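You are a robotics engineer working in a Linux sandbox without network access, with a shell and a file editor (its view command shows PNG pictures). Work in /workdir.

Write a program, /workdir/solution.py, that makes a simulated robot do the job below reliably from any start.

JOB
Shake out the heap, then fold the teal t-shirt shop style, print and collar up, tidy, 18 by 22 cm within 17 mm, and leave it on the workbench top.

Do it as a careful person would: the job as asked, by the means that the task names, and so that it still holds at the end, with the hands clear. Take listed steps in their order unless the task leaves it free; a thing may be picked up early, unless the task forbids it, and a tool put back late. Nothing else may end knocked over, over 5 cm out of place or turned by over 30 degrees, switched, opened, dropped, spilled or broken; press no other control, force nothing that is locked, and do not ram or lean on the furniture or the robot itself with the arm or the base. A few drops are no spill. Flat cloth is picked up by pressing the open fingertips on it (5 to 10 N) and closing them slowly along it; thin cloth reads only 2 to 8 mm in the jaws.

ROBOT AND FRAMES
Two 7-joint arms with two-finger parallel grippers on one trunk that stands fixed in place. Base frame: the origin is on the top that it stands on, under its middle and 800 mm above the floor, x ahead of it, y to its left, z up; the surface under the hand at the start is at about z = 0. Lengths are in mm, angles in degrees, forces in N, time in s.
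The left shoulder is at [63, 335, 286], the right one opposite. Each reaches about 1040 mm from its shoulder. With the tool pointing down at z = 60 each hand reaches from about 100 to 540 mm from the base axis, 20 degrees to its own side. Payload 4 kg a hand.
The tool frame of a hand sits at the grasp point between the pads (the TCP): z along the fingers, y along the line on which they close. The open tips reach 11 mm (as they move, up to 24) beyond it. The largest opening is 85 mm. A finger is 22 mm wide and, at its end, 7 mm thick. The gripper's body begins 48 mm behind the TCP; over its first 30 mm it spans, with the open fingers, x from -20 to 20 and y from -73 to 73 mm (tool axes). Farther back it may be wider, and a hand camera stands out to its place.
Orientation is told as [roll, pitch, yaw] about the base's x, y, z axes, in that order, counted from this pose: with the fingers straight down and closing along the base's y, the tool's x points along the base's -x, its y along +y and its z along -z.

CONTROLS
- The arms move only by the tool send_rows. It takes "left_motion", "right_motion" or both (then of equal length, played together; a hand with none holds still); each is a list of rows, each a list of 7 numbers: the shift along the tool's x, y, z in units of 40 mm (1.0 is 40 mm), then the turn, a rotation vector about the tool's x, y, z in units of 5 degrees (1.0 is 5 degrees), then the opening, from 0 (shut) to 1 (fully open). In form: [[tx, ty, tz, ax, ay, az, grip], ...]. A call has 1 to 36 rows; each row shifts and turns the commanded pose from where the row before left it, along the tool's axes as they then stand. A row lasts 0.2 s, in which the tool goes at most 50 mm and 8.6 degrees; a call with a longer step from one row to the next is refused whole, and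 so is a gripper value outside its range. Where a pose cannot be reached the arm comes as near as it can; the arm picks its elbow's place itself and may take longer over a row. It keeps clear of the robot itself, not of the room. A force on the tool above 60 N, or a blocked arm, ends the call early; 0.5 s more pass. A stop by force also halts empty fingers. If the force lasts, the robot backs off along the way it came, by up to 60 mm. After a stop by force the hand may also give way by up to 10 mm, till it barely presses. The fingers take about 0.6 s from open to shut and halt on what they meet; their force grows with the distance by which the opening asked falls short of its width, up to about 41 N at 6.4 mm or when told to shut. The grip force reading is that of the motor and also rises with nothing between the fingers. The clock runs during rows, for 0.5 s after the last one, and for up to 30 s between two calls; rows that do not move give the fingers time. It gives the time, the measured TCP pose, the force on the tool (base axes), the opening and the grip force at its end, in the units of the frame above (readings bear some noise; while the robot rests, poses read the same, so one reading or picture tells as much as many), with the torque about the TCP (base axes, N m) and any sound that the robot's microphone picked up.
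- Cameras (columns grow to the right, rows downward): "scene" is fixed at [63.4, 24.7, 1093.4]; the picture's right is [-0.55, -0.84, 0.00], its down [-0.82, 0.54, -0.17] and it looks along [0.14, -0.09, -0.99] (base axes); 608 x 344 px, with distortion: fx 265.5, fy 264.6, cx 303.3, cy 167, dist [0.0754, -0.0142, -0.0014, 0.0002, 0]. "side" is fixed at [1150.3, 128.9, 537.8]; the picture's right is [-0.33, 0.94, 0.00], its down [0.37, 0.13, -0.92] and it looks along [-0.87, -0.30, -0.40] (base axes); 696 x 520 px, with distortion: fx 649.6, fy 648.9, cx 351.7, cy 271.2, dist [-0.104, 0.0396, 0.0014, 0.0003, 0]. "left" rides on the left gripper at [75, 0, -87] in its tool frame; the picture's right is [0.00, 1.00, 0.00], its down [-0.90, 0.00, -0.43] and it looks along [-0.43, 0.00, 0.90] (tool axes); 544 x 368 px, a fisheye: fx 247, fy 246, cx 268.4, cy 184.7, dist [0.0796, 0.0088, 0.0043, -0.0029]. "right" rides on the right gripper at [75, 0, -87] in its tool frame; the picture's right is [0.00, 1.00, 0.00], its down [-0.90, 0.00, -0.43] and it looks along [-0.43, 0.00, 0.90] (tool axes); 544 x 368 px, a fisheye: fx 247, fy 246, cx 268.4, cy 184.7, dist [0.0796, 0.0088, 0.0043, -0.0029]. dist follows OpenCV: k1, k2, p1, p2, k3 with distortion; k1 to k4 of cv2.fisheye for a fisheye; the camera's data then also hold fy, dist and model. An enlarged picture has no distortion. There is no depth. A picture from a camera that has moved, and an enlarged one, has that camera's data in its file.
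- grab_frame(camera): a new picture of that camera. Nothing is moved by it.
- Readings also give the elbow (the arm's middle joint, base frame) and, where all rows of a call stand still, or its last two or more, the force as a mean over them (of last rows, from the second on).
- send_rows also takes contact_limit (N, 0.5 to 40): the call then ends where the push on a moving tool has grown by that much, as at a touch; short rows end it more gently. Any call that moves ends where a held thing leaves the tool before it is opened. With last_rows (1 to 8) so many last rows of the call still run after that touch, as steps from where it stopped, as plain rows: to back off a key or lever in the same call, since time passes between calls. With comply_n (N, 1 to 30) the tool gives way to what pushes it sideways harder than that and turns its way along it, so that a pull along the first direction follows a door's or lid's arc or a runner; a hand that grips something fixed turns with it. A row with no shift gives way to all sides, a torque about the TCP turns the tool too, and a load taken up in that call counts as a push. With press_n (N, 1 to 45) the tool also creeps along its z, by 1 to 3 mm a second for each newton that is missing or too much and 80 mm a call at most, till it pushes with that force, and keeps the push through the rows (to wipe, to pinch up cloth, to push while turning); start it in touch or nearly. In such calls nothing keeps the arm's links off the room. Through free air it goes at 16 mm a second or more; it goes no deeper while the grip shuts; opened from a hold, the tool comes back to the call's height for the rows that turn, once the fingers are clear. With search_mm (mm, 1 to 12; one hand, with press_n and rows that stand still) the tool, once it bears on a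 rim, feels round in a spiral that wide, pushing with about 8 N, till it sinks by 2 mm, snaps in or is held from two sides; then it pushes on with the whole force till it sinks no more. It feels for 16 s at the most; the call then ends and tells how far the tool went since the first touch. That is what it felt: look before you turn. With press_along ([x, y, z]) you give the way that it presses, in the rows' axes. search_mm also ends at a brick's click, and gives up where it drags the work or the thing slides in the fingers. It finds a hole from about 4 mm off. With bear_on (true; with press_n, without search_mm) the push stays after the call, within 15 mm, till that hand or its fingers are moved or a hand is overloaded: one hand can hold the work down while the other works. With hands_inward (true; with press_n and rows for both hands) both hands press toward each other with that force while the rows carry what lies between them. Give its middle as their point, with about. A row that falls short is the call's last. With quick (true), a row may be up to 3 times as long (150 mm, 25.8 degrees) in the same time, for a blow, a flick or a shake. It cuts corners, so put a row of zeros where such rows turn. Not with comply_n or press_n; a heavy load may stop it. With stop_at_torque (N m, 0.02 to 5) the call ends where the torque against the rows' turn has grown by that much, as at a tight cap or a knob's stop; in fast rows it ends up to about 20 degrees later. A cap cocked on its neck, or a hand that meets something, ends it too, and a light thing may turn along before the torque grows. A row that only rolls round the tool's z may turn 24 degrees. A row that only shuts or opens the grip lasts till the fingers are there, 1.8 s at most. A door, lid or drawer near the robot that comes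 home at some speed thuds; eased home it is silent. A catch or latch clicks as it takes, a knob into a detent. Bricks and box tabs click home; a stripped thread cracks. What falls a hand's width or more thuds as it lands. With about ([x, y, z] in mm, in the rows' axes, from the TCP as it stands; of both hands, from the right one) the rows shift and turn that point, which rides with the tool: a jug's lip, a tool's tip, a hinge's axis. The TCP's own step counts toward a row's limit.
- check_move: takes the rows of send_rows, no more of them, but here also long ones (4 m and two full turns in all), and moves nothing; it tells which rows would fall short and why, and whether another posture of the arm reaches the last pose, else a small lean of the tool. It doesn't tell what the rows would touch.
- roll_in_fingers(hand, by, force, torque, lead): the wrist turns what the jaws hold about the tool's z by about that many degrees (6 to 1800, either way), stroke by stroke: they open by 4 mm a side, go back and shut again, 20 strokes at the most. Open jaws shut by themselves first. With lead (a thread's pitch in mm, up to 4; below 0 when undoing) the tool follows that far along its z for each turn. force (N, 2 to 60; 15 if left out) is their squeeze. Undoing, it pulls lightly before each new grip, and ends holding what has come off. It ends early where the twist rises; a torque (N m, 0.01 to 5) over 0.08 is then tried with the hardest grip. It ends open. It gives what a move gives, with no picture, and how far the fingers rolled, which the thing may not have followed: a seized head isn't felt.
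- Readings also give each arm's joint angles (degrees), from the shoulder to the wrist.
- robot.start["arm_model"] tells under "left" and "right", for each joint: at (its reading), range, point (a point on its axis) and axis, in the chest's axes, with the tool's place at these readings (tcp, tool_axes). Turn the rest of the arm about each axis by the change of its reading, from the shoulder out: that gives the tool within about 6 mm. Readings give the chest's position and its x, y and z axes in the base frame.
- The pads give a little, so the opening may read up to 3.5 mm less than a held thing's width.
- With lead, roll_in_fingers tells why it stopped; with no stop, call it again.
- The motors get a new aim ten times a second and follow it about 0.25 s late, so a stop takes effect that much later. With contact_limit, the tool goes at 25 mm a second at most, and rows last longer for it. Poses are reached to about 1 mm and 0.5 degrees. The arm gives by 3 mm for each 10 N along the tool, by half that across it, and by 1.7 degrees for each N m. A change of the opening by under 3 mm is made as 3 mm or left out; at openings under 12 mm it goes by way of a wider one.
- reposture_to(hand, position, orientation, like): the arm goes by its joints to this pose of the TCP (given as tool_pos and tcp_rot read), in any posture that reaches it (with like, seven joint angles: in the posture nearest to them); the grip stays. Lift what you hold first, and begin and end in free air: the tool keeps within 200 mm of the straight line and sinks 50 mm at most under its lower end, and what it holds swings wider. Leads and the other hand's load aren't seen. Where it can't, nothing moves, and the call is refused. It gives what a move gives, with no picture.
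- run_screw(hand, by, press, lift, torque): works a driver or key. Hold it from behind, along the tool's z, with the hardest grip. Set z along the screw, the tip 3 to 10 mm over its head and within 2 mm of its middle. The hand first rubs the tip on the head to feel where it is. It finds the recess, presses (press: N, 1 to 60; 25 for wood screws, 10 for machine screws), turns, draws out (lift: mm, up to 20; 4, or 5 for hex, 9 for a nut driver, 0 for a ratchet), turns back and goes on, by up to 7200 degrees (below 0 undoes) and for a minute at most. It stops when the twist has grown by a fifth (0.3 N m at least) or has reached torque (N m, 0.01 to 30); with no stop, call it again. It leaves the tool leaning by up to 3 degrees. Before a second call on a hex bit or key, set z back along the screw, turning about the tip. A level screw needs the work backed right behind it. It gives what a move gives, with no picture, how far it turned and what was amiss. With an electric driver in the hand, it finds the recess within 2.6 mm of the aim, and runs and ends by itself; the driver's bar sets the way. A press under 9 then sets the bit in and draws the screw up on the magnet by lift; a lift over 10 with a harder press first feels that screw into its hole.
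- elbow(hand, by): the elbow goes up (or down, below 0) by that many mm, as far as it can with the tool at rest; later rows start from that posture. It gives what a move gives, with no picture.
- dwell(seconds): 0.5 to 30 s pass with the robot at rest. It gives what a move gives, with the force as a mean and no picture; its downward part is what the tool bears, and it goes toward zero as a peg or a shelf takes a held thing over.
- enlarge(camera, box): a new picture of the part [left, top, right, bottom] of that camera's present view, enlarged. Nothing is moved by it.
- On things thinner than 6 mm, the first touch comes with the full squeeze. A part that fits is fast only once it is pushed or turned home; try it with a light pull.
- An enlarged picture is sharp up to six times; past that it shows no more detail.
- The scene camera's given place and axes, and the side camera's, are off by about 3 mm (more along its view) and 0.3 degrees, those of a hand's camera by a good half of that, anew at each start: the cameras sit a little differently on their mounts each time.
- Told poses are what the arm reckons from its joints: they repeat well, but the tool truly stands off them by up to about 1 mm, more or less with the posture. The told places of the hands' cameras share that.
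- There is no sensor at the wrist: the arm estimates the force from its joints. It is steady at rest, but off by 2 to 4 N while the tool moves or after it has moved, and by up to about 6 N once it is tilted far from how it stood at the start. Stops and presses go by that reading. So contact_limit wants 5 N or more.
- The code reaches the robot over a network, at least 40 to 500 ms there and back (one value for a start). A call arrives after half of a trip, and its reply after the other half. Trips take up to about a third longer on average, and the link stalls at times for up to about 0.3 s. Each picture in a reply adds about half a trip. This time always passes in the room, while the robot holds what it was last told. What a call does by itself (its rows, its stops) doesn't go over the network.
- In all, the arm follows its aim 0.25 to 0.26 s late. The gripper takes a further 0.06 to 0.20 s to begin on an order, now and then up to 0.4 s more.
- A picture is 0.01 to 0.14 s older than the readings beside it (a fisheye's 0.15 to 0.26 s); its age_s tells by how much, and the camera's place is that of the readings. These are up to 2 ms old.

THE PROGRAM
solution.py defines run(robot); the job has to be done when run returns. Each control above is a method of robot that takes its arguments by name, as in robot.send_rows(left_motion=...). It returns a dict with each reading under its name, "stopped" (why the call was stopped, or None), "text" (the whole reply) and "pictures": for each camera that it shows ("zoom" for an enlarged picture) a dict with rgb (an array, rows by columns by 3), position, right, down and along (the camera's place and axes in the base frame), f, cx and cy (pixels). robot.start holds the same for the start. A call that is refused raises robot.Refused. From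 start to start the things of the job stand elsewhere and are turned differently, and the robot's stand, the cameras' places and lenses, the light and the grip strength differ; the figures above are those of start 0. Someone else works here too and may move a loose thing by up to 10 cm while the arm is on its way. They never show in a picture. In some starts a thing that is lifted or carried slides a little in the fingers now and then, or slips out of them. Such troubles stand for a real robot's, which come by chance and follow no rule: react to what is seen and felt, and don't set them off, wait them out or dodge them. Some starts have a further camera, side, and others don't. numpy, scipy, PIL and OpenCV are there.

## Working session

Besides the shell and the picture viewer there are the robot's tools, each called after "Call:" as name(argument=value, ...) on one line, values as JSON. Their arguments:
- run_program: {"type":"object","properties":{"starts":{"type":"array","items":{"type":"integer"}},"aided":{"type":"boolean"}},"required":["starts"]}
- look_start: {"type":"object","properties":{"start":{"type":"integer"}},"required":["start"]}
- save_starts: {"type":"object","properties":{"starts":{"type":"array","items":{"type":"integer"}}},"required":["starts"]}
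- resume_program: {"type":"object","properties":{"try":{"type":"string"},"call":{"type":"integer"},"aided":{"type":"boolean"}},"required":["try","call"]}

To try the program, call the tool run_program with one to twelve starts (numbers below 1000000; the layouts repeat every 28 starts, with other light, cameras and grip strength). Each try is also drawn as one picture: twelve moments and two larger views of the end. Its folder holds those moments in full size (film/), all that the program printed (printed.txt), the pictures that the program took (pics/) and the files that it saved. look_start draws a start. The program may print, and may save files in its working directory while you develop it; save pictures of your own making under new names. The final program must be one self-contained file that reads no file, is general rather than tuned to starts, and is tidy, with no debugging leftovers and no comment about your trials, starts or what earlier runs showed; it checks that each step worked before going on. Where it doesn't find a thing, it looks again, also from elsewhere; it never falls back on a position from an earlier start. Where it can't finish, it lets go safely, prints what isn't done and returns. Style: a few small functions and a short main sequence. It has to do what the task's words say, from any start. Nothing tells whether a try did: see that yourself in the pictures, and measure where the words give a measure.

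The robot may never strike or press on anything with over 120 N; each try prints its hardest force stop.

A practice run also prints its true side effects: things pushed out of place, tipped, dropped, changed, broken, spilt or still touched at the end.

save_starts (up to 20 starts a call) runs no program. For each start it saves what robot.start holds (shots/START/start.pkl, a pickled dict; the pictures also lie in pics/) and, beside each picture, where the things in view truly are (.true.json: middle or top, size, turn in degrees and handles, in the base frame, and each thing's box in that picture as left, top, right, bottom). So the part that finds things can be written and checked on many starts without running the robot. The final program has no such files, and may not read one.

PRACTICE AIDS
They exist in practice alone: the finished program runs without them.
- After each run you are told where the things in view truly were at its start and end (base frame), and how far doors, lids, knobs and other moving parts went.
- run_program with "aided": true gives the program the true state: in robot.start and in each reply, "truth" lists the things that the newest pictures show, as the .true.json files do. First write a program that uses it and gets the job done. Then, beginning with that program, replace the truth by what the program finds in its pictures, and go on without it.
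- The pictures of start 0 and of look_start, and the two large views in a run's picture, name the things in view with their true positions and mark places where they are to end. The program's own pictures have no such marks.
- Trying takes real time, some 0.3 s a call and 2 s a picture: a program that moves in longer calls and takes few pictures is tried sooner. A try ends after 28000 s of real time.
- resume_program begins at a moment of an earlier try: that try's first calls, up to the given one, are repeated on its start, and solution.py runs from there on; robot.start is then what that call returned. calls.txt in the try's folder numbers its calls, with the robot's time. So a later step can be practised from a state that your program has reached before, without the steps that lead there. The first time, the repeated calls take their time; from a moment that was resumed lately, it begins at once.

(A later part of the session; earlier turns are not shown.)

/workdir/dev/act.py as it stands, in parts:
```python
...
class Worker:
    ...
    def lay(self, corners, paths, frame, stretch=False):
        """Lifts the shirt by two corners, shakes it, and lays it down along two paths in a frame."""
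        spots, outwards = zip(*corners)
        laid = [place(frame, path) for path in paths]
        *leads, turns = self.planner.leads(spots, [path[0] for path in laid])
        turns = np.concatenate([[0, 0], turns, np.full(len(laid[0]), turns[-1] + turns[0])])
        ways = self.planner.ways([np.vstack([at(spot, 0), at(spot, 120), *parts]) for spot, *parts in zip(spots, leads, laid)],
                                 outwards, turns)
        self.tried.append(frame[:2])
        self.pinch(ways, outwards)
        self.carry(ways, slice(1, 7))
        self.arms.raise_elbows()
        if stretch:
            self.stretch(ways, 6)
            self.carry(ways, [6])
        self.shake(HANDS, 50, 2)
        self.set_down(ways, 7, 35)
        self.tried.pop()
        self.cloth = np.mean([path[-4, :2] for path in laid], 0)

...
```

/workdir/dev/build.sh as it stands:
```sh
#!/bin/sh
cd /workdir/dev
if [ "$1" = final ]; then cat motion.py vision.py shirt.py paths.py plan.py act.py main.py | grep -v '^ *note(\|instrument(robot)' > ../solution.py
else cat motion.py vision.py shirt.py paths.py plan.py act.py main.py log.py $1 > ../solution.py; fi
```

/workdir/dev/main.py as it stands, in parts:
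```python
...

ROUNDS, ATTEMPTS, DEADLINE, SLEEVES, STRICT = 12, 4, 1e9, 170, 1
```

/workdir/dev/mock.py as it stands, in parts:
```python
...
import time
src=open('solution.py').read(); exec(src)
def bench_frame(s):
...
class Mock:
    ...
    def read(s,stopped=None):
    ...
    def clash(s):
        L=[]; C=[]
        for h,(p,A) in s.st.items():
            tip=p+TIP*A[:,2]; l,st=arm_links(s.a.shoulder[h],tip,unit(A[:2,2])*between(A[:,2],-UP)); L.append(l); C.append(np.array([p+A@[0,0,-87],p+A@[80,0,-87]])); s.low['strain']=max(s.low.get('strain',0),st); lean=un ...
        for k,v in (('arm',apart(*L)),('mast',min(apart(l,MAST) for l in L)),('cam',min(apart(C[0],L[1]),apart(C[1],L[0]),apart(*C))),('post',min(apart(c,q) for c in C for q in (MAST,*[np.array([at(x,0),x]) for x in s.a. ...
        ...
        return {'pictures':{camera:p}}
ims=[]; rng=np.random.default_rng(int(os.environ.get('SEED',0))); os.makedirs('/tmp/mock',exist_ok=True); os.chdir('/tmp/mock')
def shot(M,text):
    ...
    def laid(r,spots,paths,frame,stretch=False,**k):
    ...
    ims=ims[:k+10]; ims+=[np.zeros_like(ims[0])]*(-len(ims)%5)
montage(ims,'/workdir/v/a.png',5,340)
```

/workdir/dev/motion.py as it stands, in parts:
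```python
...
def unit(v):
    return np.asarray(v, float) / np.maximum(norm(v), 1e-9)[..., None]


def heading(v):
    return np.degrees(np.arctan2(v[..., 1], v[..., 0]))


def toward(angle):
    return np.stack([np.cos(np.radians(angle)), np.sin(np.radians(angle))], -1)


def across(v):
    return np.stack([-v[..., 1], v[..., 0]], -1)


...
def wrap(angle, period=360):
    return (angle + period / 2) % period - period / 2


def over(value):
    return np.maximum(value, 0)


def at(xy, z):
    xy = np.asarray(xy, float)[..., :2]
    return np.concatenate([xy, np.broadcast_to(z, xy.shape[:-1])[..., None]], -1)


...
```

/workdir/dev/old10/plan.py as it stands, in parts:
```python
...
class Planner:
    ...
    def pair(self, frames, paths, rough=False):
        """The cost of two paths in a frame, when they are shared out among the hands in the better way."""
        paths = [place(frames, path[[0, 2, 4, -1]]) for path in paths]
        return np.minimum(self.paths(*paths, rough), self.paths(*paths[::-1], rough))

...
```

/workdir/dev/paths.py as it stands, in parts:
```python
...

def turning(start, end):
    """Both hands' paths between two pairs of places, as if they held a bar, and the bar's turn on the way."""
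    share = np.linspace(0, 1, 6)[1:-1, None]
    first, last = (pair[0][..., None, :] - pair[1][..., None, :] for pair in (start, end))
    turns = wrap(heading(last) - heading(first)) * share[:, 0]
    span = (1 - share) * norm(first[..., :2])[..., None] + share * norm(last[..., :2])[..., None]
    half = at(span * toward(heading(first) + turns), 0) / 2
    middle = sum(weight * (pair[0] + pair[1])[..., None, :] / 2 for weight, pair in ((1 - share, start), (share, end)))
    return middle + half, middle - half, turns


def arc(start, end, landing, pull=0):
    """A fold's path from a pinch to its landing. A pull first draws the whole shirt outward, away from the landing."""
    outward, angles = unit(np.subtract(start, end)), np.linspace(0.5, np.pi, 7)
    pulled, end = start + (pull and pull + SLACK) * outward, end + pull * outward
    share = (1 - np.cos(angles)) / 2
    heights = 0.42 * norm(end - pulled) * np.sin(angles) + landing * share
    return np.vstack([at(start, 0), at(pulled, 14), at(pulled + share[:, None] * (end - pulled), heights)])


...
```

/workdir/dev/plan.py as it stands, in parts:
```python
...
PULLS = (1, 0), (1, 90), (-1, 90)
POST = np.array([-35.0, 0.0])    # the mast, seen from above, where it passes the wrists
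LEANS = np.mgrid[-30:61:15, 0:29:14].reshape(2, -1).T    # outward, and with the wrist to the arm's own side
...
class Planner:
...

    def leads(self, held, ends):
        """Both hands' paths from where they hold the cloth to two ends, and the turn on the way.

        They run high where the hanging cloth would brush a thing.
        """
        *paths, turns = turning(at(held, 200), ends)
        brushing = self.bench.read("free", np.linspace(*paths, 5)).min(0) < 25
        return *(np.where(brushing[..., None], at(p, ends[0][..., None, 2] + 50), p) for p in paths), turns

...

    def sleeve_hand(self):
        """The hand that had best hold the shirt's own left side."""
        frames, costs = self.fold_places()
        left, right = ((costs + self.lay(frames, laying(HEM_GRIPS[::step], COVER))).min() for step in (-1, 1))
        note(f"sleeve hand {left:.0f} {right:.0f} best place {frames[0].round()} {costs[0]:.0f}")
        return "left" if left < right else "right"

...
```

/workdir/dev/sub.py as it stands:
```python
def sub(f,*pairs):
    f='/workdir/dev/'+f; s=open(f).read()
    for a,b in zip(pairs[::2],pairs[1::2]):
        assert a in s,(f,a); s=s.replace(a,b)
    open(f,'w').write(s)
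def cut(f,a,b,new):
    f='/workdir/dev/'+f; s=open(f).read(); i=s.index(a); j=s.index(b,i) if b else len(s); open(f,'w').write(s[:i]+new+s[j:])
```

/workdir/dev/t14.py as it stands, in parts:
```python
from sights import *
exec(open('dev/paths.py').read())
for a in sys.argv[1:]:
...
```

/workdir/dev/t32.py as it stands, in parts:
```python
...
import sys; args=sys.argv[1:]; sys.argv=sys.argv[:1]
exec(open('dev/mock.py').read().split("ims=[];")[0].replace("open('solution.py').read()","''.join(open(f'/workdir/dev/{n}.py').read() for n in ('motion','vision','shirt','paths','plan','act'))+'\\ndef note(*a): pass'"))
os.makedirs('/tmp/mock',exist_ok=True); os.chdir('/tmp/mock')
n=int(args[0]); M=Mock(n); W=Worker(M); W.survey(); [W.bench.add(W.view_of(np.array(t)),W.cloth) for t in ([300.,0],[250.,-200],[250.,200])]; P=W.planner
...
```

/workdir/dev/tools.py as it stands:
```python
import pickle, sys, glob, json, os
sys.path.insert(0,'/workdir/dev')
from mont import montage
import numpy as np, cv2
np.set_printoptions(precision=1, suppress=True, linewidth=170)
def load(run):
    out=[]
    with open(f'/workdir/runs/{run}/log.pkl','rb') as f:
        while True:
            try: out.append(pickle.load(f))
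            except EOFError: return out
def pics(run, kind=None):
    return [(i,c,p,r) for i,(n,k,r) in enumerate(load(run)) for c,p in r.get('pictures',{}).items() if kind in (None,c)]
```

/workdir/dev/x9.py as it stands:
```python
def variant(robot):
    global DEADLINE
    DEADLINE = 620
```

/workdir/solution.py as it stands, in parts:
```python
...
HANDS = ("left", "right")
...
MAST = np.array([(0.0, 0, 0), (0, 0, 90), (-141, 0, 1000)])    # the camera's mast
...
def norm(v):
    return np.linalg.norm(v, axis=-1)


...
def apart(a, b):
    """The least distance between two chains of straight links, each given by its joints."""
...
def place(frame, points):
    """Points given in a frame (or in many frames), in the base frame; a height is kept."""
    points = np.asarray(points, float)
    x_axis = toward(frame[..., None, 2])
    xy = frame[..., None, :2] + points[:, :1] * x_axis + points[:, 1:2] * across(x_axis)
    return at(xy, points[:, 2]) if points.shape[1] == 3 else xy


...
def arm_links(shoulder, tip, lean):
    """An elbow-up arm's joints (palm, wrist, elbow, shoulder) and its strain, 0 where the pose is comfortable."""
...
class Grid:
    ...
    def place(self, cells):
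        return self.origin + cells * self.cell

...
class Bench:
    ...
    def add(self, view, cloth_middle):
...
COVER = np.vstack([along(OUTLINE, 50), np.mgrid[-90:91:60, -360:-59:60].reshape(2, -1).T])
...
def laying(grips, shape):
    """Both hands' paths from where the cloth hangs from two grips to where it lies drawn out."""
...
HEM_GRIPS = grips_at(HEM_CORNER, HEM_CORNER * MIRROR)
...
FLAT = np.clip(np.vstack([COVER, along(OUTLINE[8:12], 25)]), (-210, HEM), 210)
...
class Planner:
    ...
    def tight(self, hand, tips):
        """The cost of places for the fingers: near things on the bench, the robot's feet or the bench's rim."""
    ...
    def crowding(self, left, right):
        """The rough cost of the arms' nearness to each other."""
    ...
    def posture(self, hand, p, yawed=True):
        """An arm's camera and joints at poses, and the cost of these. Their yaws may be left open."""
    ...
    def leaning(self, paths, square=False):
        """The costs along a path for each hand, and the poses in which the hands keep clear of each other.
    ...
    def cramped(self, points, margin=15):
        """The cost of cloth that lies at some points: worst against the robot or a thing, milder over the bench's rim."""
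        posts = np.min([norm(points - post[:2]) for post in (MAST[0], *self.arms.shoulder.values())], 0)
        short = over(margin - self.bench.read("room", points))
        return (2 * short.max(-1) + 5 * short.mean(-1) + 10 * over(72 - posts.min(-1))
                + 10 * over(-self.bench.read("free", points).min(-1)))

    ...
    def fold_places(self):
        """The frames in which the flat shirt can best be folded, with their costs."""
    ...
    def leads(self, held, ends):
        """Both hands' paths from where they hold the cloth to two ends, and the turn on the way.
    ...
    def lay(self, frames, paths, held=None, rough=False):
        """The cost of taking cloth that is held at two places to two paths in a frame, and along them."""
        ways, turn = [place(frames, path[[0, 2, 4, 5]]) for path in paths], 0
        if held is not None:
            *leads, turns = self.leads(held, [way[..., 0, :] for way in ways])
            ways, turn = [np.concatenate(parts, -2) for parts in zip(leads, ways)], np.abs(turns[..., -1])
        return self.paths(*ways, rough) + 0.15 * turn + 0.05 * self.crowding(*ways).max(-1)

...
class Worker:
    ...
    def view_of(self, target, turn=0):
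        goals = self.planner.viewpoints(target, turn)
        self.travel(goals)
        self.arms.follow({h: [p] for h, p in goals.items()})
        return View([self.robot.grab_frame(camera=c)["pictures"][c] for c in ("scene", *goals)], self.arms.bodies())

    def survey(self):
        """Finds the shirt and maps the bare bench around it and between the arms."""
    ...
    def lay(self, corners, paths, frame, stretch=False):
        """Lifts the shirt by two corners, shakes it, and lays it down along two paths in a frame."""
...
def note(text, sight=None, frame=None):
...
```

```bash
cd /workdir && cat > dev/t33.py <<'E'
# breakdown of hem-lay costs in the best frames
import sys; args=sys.argv[1:]; sys.argv=sys.argv[:1]
exec(open('dev/mock.py').read().split("ims=[];")[0].replace("open('solution.py').read()","''.join(open(f'/workdir/dev/{n}.py').read() for n in ('motion','vision','shirt','paths','plan','act'))+'\\ndef note(*a): pass'"))
os.makedirs('/tmp/mock',exist_ok=True); os.chdir('/tmp/mock')
for n in map(int,args):
    M=Mock(n); W=Worker(M); W.survey(); [W.bench.add(W.view_of(np.array(t)),W.cloth) for t in ([300.,0],[250.,-200],[250.,200])]; P=W.planner
    held=place(np.array([80,432,128.]),[(132,-275),(-132,-275)]); held=held[np.argsort(-held[:,1])]
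    F,C=P.fold_places(); la=P.lay(F,laying(HEM_GRIPS,COVER)); lb=P.lay(F,laying(HEM_GRIPS,COVER),held); print(n,held)
    for k,i in enumerate(np.argsort(C+la)[:6]):
        f=F[i]; print(f.round(),f'C {C[i]:.0f} cr {P.cramped(place(f,FLAT)):.0f} lay {la[i]:.0f} {lb[i]:.0f}')
        if k: continue
        paths=[place(f,p[[0,2,4,5]]) for p in laying(HEM_GRIPS,COVER)]
        *leads,turns=P.leads(held,[p[0] for p in paths]); paths=[np.vstack(x) for x in zip(leads,paths)]
        cost,poses=P.leaning(paths); L=[P.posture(h,p,False) for h,p in zip(HANDS,poses)]
        print(' along',cost.round(),'clash',clash(L[0][0],L[1][0]).round(),'crowd',P.crowding(*paths).round(),turns)
        for h,p,(l,k) in zip(HANDS,poses,L):
            ll,st=arm_links(W.arms.shoulder[h],p[:,:3],p[:,4:6])
            print('  ',h,'tips',p[:,:3].round().astype(int).tolist(),'\n     lean',norm(p[:,4:6]).round(),'cost',k.round(),'strain',st.round(),'tight',P.tight(h,p[:,:3]).round(),'mast',apart(ll,MAST).round())
E
python3 dev/t33.py 6 9
```

```text
6 [[215.4 705.3]
 [378.  497.3]]
[ 296. -192. -165.] C 1105 cr 217 lay 194 3507
 along [  10. 3272. 1385.    6.   17.    3.  133.   98.] clash [0. 0. 0. 0. 4. 0. 0. 2.] crowd [  0.  34.   0.   0. 844. 237.   0.   0.] [13.4 26.8 40.2 53.6]
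   left tips [[196, 517, 248], [181, 324, 488], [174, 127, 488], [173, -70, 391], [179, -268, 438], [142, -128, 294], [91, 61, 98], [66, 156, 10]] 
     lean [21. 41. 21. 32. 66. 15.  0. 15.] cost [   4. 3266. 1381.    6.   13.    3.   57.   75.] strain [  0. 160.  88.   0.   0.   0.   0.  10.] tight [  0. 509.   0.   0.   0.   0.  45.  13.] mast [351. 350. 303. 269. 297. 198. 132. 130.]
   right tips [[402, 352, 248], [420, 211, 488], [432, 73, 488], [437, -63, 391], [435, -199, 438], [398, -60, 294], [347, 129, 98], [321, 224, 10]] 
     lean [30. 30. 21.  0.  0.  0.  0.  0.] cost [ 6.  6.  4.  0.  0.  0. 76. 22.] strain [0. 0. 0. 0. 0. 0. 0. 0.] tight [ 0.  0.  0.  0.  0.  0. 76. 22.] mast [259. 299. 332. 337. 348. 336. 279. 242.]
[ 296. -168. -165.] C 1304 cr 292 lay 150 3511
[ 272. -192. -165.] C 1096 cr 199 lay 373 3952
[ 320. -168. -158.] C 1301 cr 231 lay 218 3108
[ 296. -216. -165.] C 1278 cr 144 lay 293 3468
[ 296. -168. -158.] C 1123 cr 251 lay 514 3558
9 [[215.4 705.3]
 [378.  497.3]]
[ 296. -216. -165.] C 1128 cr 293 lay 290 1313
 along [  10.  499. 1183.    4.   24.    3.  220.   48.] clash [ 0.  0.  0.  0. 11.  0.  0.  1.] crowd [  0.  87.   0.   6. 951. 313.   0.   0.] [13.4 26.8 40.2 53.6]
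   left tips [[196, 512, 248], [181, 314, 295], [174, 113, 488], [173, -89, 391], [179, -292, 438], [142, -152, 294], [91, 37, 98], [66, 132, 10]] 
     lean [21. 41. 15. 21. 66. 15.  0. 15.] cost [   4.  496. 1179.    4.   13.    3.  144.   39.] strain [ 0.  0. 78.  0.  0.  0.  0.  0.] tight [  0. 488.   0.   0.   0.   0. 128.  10.] mast [352. 352. 274. 254. 291. 196. 123. 114.]
   right tips [[402, 347, 248], [420, 202, 295], [432, 59, 488], [437, -82, 391], [435, -223, 438], [398, -84, 294], [347, 105, 98], [321, 200, 10]] 
     lean [30. 15. 21.  0.  0.  0.  0.  0.] cost [ 6.  3.  4.  0.  0.  0. 76.  8.] strain [0. 0. 0. 0. 0. 0. 0. 0.] tight [ 0.  0.  0.  0.  0.  0. 76.  8.] mast [261. 291. 334. 339. 349. 339. 285. 248.]
[ 248. -216. -172.] C 1255 cr 241 lay 252 1612
[ 296. -240. -165.] C 1107 cr 243 lay 420 1302
[ 248. -240. -172.] C 1168 cr 272 lay 486 1450
[ 248. -264. -172.] C 1263 cr 261 lay 640 4183
[ 296. -264. -165.] C 3197 cr 230 lay 438 1066
```

```bash
cd /workdir && python3 - <<'E'
import sys; sys.path.insert(0,'dev')
from sub import *
cut('paths.py','def turning(','def arc(','''def turning(start, end, aside=0, twist=0):
    """Both hands' paths between two pairs of places, as if they held a bar, and the bar's turn up to the end.

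    On a detour the bar swerves aside and twists.
    """
    share = np.linspace(0, 1, 6)[1:, None]
    bulge = np.sin(np.pi * share)
    first, last = (pair[0][..., None, :] - pair[1][..., None, :] for pair in (start, end))
    turns = wrap(heading(last) - heading(first)) * share[:, 0] + twist * bulge[:, 0]
    span = (1 - share) * norm(first[..., :2])[..., None] + share * norm(last[..., :2])[..., None]
    half = at(span * toward(heading(first) + turns), 0) / 2
    begin, finish = ((pair[0] + pair[1])[..., None, :] / 2 for pair in (start, end))
    middle = begin + share * (finish - begin) + at(aside * bulge * across(unit((finish - begin)[..., :2])), 0)
    return (middle + half)[..., :-1, :], (middle - half)[..., :-1, :], turns


''')
cut('plan.py','    def leads(','    def sleeve_hand(','''    def leads(self, held, ends, detours=DETOURS):
        """The best ways to carry the cloth from two places to two ends: each hand's path, the turn, and what it costs."""
        options, costs = [], []
        for aside, twist in detours:
            left, right, turns = turning(at(held, 200), ends, aside, twist)
            brushing = 3 * over(30 - self.bench.read("free", np.linspace(left, right, 5))).max((0, -1))
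            options.append((left, right, turns, brushing + 0.2 * abs(aside) + 0.3 * abs(twist) + 0.15 * np.abs(turns[..., -1])))
            costs.append(options[-1][-1] + self.paths(left, right, rough=True))
        best = np.argmin(costs, 0)
        return [np.array(part)[(best, *np.indices(best.shape))] for part in zip(*options)]

    def lay(self, frames, paths, held=None, rough=False):
        """The cost of taking cloth that is held at two places to two paths in a frame, and along them."""
        ways, carrying = [place(frames, path[[0, 2, 4, 5]]) for path in paths], 0
        if held is not None:
            *leads, _, carrying = self.leads(held, [way[..., 0, :] for way in ways], DETOURS[:1 if rough else None])
            ways = [np.concatenate(parts, -2) for parts in zip(leads, ways)]
        return self.paths(*ways, rough) + carrying + 0.05 * self.crowding(*ways).max(-1)

''')
sub('plan.py','POST = np','DETOURS = list(itertools.product((0, -70, 70), (0, -60, 60)))\nPOST = np')
sub('act.py','''        *leads, turns = self.planner.leads(spots, [path[0] for path in laid])
        turns = np.concatenate([[0, 0], turns, np.full(len(laid[0]), turns[-1] + turns[0])])
''','''        *leads, turns, _ = self.planner.leads(spots, [path[0] for path in laid])
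        turns = np.pad(np.append([0, 0], turns), (0, len(laid[0]) - 1), "edge")
''')
E
sed -i 's/\*leads,turns=P.leads/*leads,turns,k=P.leads/; s/.round(),turns)/.round(),turns,k)/' dev/t33.py; sed -i 's/\*leads,turns,k=P.leads/*leads,turns,kk=P.leads/; s/turns,k)/turns,kk)/' dev/t33.py; python3 dev/t33.py 6 9
```

```text
6 [[215.4 705.3]
 [378.  497.3]]
[ 296. -192. -165.] C 1105 cr 217 lay 194 213
 along [  6.   6.   6.   0.  17.   3. 133.  98.] clash [0. 0. 0. 0. 4. 0. 0. 2.] crowd [  0.   0.   0.   0. 844. 237.   0.   0.] [-21.9 -30.3 -16.9  18.3  67. ] 28.049999999999997
   left tips [[262, 561, 248], [283, 398, 295], [255, 224, 343], [195, 7, 391], [179, -268, 438], [142, -128, 294], [91, 61, 98], [66, 156, 10]] 
     lean [15. 30. 30.  0. 66. 15.  0. 15.] cost [ 3.  6.  6.  0. 13.  3. 57. 75.] strain [ 0.  0.  0.  0.  0.  0.  0. 10.] tight [ 0.  0.  0.  0.  0.  0. 45. 13.] mast [342. 344. 345. 256. 297. 198. 132. 130.]
   right tips [[335, 307, 248], [319, 136, 295], [351, -23, 343], [415, -140, 391], [435, -199, 438], [398, -60, 294], [347, 129, 98], [321, 224, 10]] 
     lean [15.  0.  0.  0.  0.  0.  0.  0.] cost [ 3.  0.  0.  0.  0.  0. 76. 22.] strain [0. 0. 0. 0. 0. 0. 0. 0.] tight [ 0.  0.  0.  0.  0.  0. 76. 22.] mast [246. 281. 330. 345. 348. 336. 279. 242.]
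[ 296. -168. -165.] C 1304 cr 292 lay 150 171
[ 272. -192. -165.] C 1096 cr 199 lay 373 386
[ 320. -168. -158.] C 1301 cr 231 lay 218 254
[ 296. -216. -165.] C 1278 cr 144 lay 293 309
[ 296. -168. -158.] C 1123 cr 251 lay 514 525
9 [[215.4 705.3]
 [378.  497.3]]
[ 296. -216. -165.] C 1128 cr 293 lay 290 308
 along [  6.   6.   6.   0.  24.   3. 220.  48.] clash [ 0.  0.  0.  0. 11.  0.  0.  1.] crowd [  0.   0.   0.   0. 951. 313.   0.   0.] [-21.9 -30.3 -16.9  18.3  67. ] 28.049999999999997
   left tips [[262, 556, 248], [283, 389, 295], [255, 209, 343], [195, -12, 391], [179, -292, 438], [142, -152, 294], [91, 37, 98], [66, 132, 10]] 
     lean [15. 30. 32.  0. 66. 15.  0. 15.] cost [  3.   6.   6.   0.  13.   3. 144.  39.] strain [0. 0. 0. 0. 0. 0. 0. 0.] tight [  0.   0.   0.   0.   0.   0. 128.  10.] mast [342. 345. 351. 257. 291. 196. 123. 114.]
   right tips [[335, 303, 248], [319, 127, 295], [351, -37, 343], [415, -159, 391], [435, -223, 438], [398, -84, 294], [347, 105, 98], [321, 200, 10]] 
     lean [15.  0.  0.  0.  0.  0.  0.  0.] cost [ 3.  0.  0.  0.  0.  0. 76.  8.] strain [0. 0. 0. 0. 0. 0. 0. 0.] tight [ 0.  0.  0.  0.  0.  0. 76.  8.] mast [248. 284. 333. 346. 349. 339. 285. 248.]
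[ 248. -216. -172.] C 1255 cr 241 lay 252 268
[ 296. -240. -165.] C 1107 cr 243 lay 420 430
[ 248. -240. -172.] C 1168 cr 272 lay 486 495
[ 248. -264. -172.] C 1263 cr 261 lay 640 640
[ 296. -264. -165.] C 3197 cr 230 lay 438 445
```

```bash
cd /workdir && sh dev/build.sh x9.py && sed -i 's/^ROUNDS, ATTEMPTS, DEADLINE, SLEEVES, STRICT = 12/ROUNDS, ATTEMPTS, DEADLINE, SLEEVES, STRICT = 6/' solution.py && sed -i "s#os.makedirs('/tmp/mock',exist_ok=True); os.chdir('/tmp/mock')#os.makedirs(f'/tmp/mock/{os.getpid()}',exist_ok=True); os.chdir(f'/tmp/mock/{os.getpid()}')#; s#montage(ims,'/workdir/v/a.png',5,340)#montage(ims,'/workdir/v/'+os.environ.get('OUT','a')+'.png',5,340)#" dev/mock.py && (OUT=b V=1 python3 dev/mock.py 4 2 16 > /tmp/m0.txt 2>&1 & V=1 python3 dev/mock.py 6 9 17 > /tmp/m1.txt 2>&1; wait); cat /tmp/m1.txt /tmp/m0.txt | cut -c1-150 | grep -v '^PLAN\|area\|offset\| end\|^$\|option -1' | awk '!s[substr($0,18)]++'
```

```text
  6 tip [] {'strain': 7, 'j7': 104, 'arm': 358, 'mast': 342, 'cam': 236, 'post': 262}
  lay [] {'strain': 0, 'j7': 131, 'arm': 190, 'mast': 212, 'cam': 190, 'post': 187}
  lay [] {'strain': 18, 'j7': 150, 'arm': 161, 'mast': 121, 'cam': 129, 'post': 120}
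  side [] {'strain': 6, 'j7': 119, 'arm': 104, 'mast': 122, 'cam': 61, 'post': 72}
  side [] {'strain': 0, 'j7': 133, 'arm': 215, 'mast': 239, 'cam': 183, 'post': 208}
  top [] {'strain': 0, 'j7': 158, 'arm': 147, 'mast': 141, 'cam': 72, 'post': 141}
Folded to 178 by 221 mm. True
6: sim 184 cpu 44
NOTE #11 t=9.8 sleeve hand 2747 1330 best place [ 272. -192. -165.] 1109
NOTE #28 t=39.6 chosen [ 80. 432. 128.] costs [131]
NOTE #47 t=71.2 option 1 reach 56 lay 213 folding 1129 goal [ 296. -192. -165.]
NOTE #47 t=71.2 chosen [ 296. -192. -165.] costs [1398]
NOTE #67 t=107.7 fold cost 851 own 276 via [[[129, -376], [194, -376], [100, -376]], [[183, -115], [248, -115], [60, -115]]]
NOTE #82 t=132.1 rect [326. 432.] made 1 low [-246. -419.] high [80. 13.] fill 0.75 print 56 frame [ 245. -201.  196.]
NOTE #82 t=132.1 fold cost 85 own 22 via [[[-128, -396], [-128, -396], [-72, -396]], [[-180, -118], [-180, -118], [-34, -118]]]
NOTE #96 t=154.0 rect [179. 433.] made 2 low [ -89. -420.] high [89. 13.] fill 0.96 print 0 frame [ 255. -198.  196.]
NOTE #96 t=154.0 fold cost 130 own 128 via [[[-66, -35], [-66, -35], [-66, -412]], [[71, -28], [71, -28], [71, -419]]]
NOTE #112 t=183.9 rect [178. 221.] made 3 low [ -89. -208.] high [89. 13.] fill 0.98 print 11868 frame [195.   5. 196.]
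  9 tip ['l strain 20 j7 -31 z 310'] {'strain': 21, 'j7': 155, 'arm': 219, 'mast': 251, 'cam': 204, 'post': 251}
  lay [] {'strain': 0, 'j7': 135, 'arm': 190, 'mast': 212, 'cam': 190, 'post': 187}
  lay ['l strain 39 j7 -51 z 370'] {'strain': 40, 'j7': 149, 'arm': 154, 'mast': 114, 'cam': 139, 'post': 112}
  side ['r strain 18 j7 -7 z 18', 'r strain 19 j7 0 z -1'] {'strain': 22, 'j7': 123, 'arm': 130, 'mast': 96, 'cam': 115, 'post': 58}
  side [] {'strain': 0, 'j7': 136, 'arm': 219, 'mast': 205, 'cam': 132, 'post': 155}
  top [] {'strain': 0, 'j7': 133, 'arm': 109, 'mast': 119, 'cam': 90, 'post': 64}
Folded to 177 by 220 mm. True
NOTE #12 t=9.8 sleeve hand 3374 1422 best place [ 296. -240. -165.] 1120
NOTE #29 t=39.6 chosen [ 80. 432. 128.] costs [130]
NOTE #48 t=71.2 option 1 reach 59 lay 308 folding 1128 goal [ 296. -216. -165.]
NOTE #48 t=71.2 chosen [ 296. -216. -165.] costs [1495]
NOTE #68 t=107.5 fold cost 832 own 383 via [[[129, -394], [194, -394], [100, -394]], [[223, -115], [288, -115], [20, -115]]]
NOTE #85 t=134.1 rect [326. 431.] made 1 low [-246. -419.] high [79. 12.] fill 0.74 print 48 frame [ 205. -242.  191.]
NOTE #85 t=134.1 fold cost 55 own 34 via [[[-129, -401], [-129, -401], [-73, -401]], [[-220, -114], [-220, -114], [6, -114]]]
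NOTE #99 t=157.0 rect [178. 432.] made 2 low [ -89. -419.] high [89. 13.] fill 0.96 print 0 frame [ 215. -240.  191.]
NOTE #99 t=157.0 fold cost 107 own 105 via [[[73, -27], [73, -27], [73, -420]], [[-64, -34], [-64, -34], [-64, -413]]]
NOTE #114 t=183.2 rect [177. 220.] made 3 low [ -88. -207.] high [88. 13.] fill 0.99 print 11952 frame [173. -32. 191.]
  17 tip [] {'strain': 7, 'j7': 119, 'arm': 316, 'mast': 294, 'cam': 234, 'post': 262}
  lay [] {'strain': 0, 'j7': 131, 'arm': 194, 'mast': 212, 'cam': 194, 'post': 191}
  lay ['r strain 38 j7 5 z -0', 'r strain 40 j7 6 z -0'] {'strain': 41, 'j7': 150, 'arm': 174, 'mast': 132, 'cam': 156, 'post': 121}
  lay [] {'strain': 0, 'j7': 119, 'arm': 170, 'mast': 114, 'cam': 105, 'post': 78}
  lay [] {'strain': 0, 'j7': 119, 'arm': 174, 'mast': 110, 'cam': 107, 'post': 81}
  lay [] {'strain': 0, 'j7': 119, 'arm': 174, 'mast': 110, 'cam': 105, 'post': 75}
Not done: the shirt does not lie flat
17: sim 211 cpu 78
NOTE #11 t=9.8 sleeve hand 4594 2829 best place [296. 192. -15.] 2617
NOTE #28 t=39.8 chosen [ 56. 432. 142.] costs [291]
NOTE #47 t=71.4 option 1 reach 120 lay 244 folding 2555 goal [296. 192. -15.]
NOTE #47 t=71.4 chosen [296. 192. -15.] costs [2918]
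NOTE #66 t=106.6 fold cost 1146 own 446 via [[[-223, -116], [-318, -116], [-50, -116]], [[-131, -399], [-226, -399], [-128, -399]]]
NOTE #66 t=106.6 option 1 reach 83 lay 333 folding 2540 goal [296. 192. -15.]
NOTE #66 t=106.6 chosen [296. 192. -15.] costs [2956]
NOTE #85 t=140.6 fold cost 1470 own 376 via [[[-182, -116], [-247, -116], [-61, -116]], [[-129, -403], [-194, -403], [-100, -403]]]
NOTE #85 t=140.6 option 1 reach 103 lay 334 folding 2515 goal [296. 192. -15.]
NOTE #85 t=140.6 chosen [296. 192. -15.] costs [2952]
NOTE #104 t=174.6 fold cost 1325 own 396 via [[[-221, -115], [-286, -115], [-22, -115]], [[-130, -371], [-195, -371], [-99, -371]]]
NOTE #104 t=174.6 option 1 reach 65 lay 333 folding 2491 goal [296. 192. -15.]
NOTE #104 t=174.6 chosen [296. 192. -15.] costs [2890]
  4 tip ['r strain 0 j7 173 z 266'] {'strain': 0, 'j7': 104, 'arm': 339, 'mast': 166, 'cam': 236, 'post': 89}
  lay [] {'strain': 0, 'j7': 105, 'arm': 180, 'mast': 158, 'cam': 132, 'post': 98}
  lay [] {'strain': 5, 'j7': 142, 'arm': 137, 'mast': 124, 'cam': 124, 'post': 108}
  side [] {'strain': 4, 'j7': 128, 'arm': 156, 'mast': 107, 'cam': 102, 'post': 86}
  side [] {'strain': 0, 'j7': 141, 'arm': 244, 'mast': 229, 'cam': 209, 'post': 232}
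  top [] {'strain': 0, 'j7': 121, 'arm': 107, 'mast': 106, 'cam': 138, 'post': 75}
NOTE #12 t=9.8 sleeve hand 253 267 best place [176.  24.  30.] 164
NOTE #27 t=40.2 chosen [440. -72. -45.] costs [228, 8]
NOTE #47 t=72.5 option 1 reach 174 lay 135 folding 189 goal [176.   0.  30.]
NOTE #47 t=72.5 chosen [176.  24.  30.] costs [498, 331]
NOTE #65 t=105.0 fold cost 200 own 38 via [[[-183, -115], [-183, -115], [-10, -115]], [[-132, -398], [-132, -398], [-47, -398]]]
NOTE #79 t=128.3 rect [345. 434.] made 1 low [ -96. -420.] high [249.  14.] fill 0.75 print 8 frame [170.  13.  31.]
NOTE #79 t=128.3 fold cost 64 own 4 via [[[183, -113], [183, -113], [-2, -113]], [[128, -402], [128, -402], [40, -402]]]
NOTE #93 t=150.6 rect [183. 433.] made 2 low [ -92. -420.] high [92. 13.] fill 0.96 print 0 frame [166.  10.  31.]
NOTE #93 t=150.6 fold cost 100 own 98 via [[[-72, -34], [-72, -34], [-72, -413]], [[68, -29], [68, -29], [68, -418]]]
NOTE #108 t=176.4 rect [183. 220.] made 3 low [ -91. -207.] high [91. 13.] fill 0.98 print 11932 frame [ 276. -170.   31.]
  2 tip [] {'strain': 2, 'j7': 140, 'arm': 241, 'mast': 164, 'cam': 165, 'post': 162}
  lay [] {'strain': 1, 'j7': 115, 'arm': 165, 'mast': 168, 'cam': 114, 'post': 101}
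  lay ['l strain 22 j7 -79 z 252'] {'strain': 28, 'j7': 113, 'arm': 173, 'mast': 176, 'cam': 115, 'post': 172}
  side [] {'strain': 0, 'j7': 119, 'arm': 253, 'mast': 253, 'cam': 205, 'post': 273}
  side ['l strain 16 j7 -46 z -0'] {'strain': 16, 'j7': 121, 'arm': 168, 'mast': 127, 'cam': 112, 'post': 97}
  top [] {'strain': 0, 'j7': 125, 'arm': 117, 'mast': 177, 'cam': 135, 'post': 122}
NOTE #18 t=14.7 sleeve hand 184 150 best place [248.   0. 165.] 72
NOTE #35 t=46.5 chosen [224. 312.  45.] costs [23, 206]
NOTE #55 t=78.0 option 1 reach 0 lay 85 folding 100 goal [224.   0. 158.]
NOTE #55 t=78.0 chosen [224.   0. 158.] costs [185, 319]
NOTE #75 t=113.1 fold cost 113 own 19 via [[[-129, -401], [-194, -401], [-100, -401]], [[-202, -116], [-267, -116], [-41, -116]]]
NOTE #89 t=136.0 rect [326. 433.] made 1 low [ -79. -420.] high [247.  13.] fill 0.74 print 44 frame [247. -22. 154.]
NOTE #89 t=136.0 fold cost 20 own 20 via [[[128, -399], [128, -399], [77, -399]], [[221, -114], [221, -114], [-5, -114]]]
NOTE #104 t=160.0 rect [180. 433.] made 2 low [ -90. -420.] high [90. 13.] fill 0.96 print 0 frame [236. -17. 153.]
NOTE #104 t=160.0 fold cost 32 own 38 via [[[-69, -27], [-69, -27], [-69, -420]], [[63, -35], [63, -35], [63, -412]]]
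NOTE #120 t=186.9 rect [180. 221.] made 3 low [ -90. -208.] high [90. 13.] fill 0.98 print 11908 frame [331. 172. 154.]
  16 tip [] {'strain': 0, 'j7': 122, 'arm': 264, 'mast': 273, 'cam': 236, 'post': 347}
  lay [] {'strain': 0, 'j7': 117, 'arm': 174, 'mast': 146, 'cam': 177, 'post': 174}
  lay [] {'strain': 23, 'j7': 115, 'arm': 159, 'mast': 244, 'cam': 118, 'post': 196}
  side [] {'strain': 0, 'j7': 118, 'arm': 163, 'mast': 143, 'cam': 94, 'post': 80}
  side [] {'strain': 0, 'j7': 126, 'arm': 260, 'mast': 256, 'cam': 208, 'post': 271}
  top [] {'strain': 0, 'j7': 121, 'arm': 132, 'mast': 191, 'cam': 140, 'post': 135}
16: sim 178 cpu 61
NOTE #12 t=9.8 sleeve hand 285 247 best place [ 368.   72. -180.] 113
NOTE #28 t=39.1 chosen [224. 336.  60.] costs [8, 425]
NOTE #47 t=70.3 option 1 reach 0 lay 147 folding 71 goal [320.  72. 172.]
NOTE #47 t=70.3 chosen [320.  72. 172.] costs [218, 499]
NOTE #68 t=107.1 fold cost 84 own 34 via [[[130, -401], [130, -401], [49, -401]], [[222, -114], [222, -114], [-29, -114]]]
NOTE #82 t=130.4 rect [334. 433.] made 1 low [-247. -419.] high [87. 14.] fill 0.74 print 52 frame [326.  70. 173.]
NOTE #82 t=130.4 fold cost 68 own 8 via [[[-128, -400], [-128, -400], [-59, -400]], [[-181, -113], [-181, -113], [-18, -113]]]
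NOTE #96 t=152.5 rect [179. 433.] made 2 low [ -90. -420.] high [90. 13.] fill 0.96 print 0 frame [328.  69. 173.]
NOTE #96 t=152.5 fold cost 38 own 39 via [[[-71, -35], [-71, -35], [-71, -412]], [[65, -28], [65, -28], [65, -419]]]
NOTE #111 t=177.7 rect [178. 220.] made 3 low [ -89. -207.] high [89. 13.] fill 0.98 print 11912 frame [353. 280. 173.]
```

View /workdir/v/a.png

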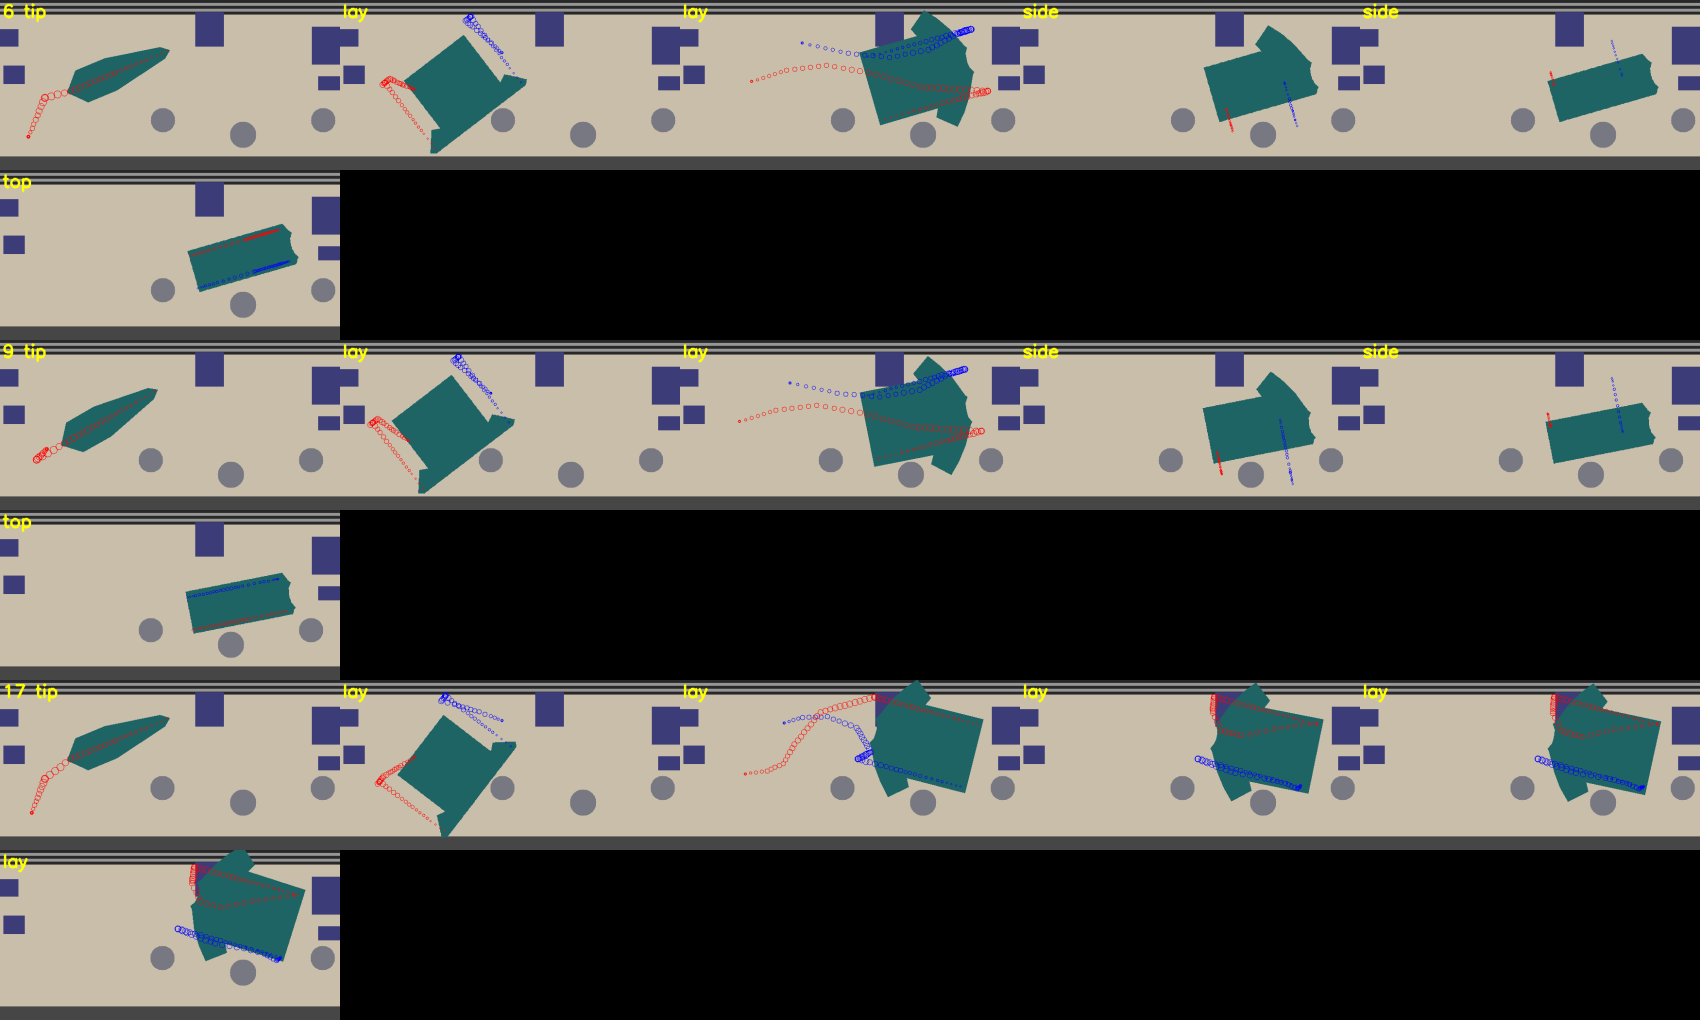

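```bash
cd /workdir && sh dev/build.sh x9.py && mkdir -p dev/old14 && cp dev/{motion,vision,shirt,paths,plan,act,main}.py dev/old14/
```

```text
(no output)
```

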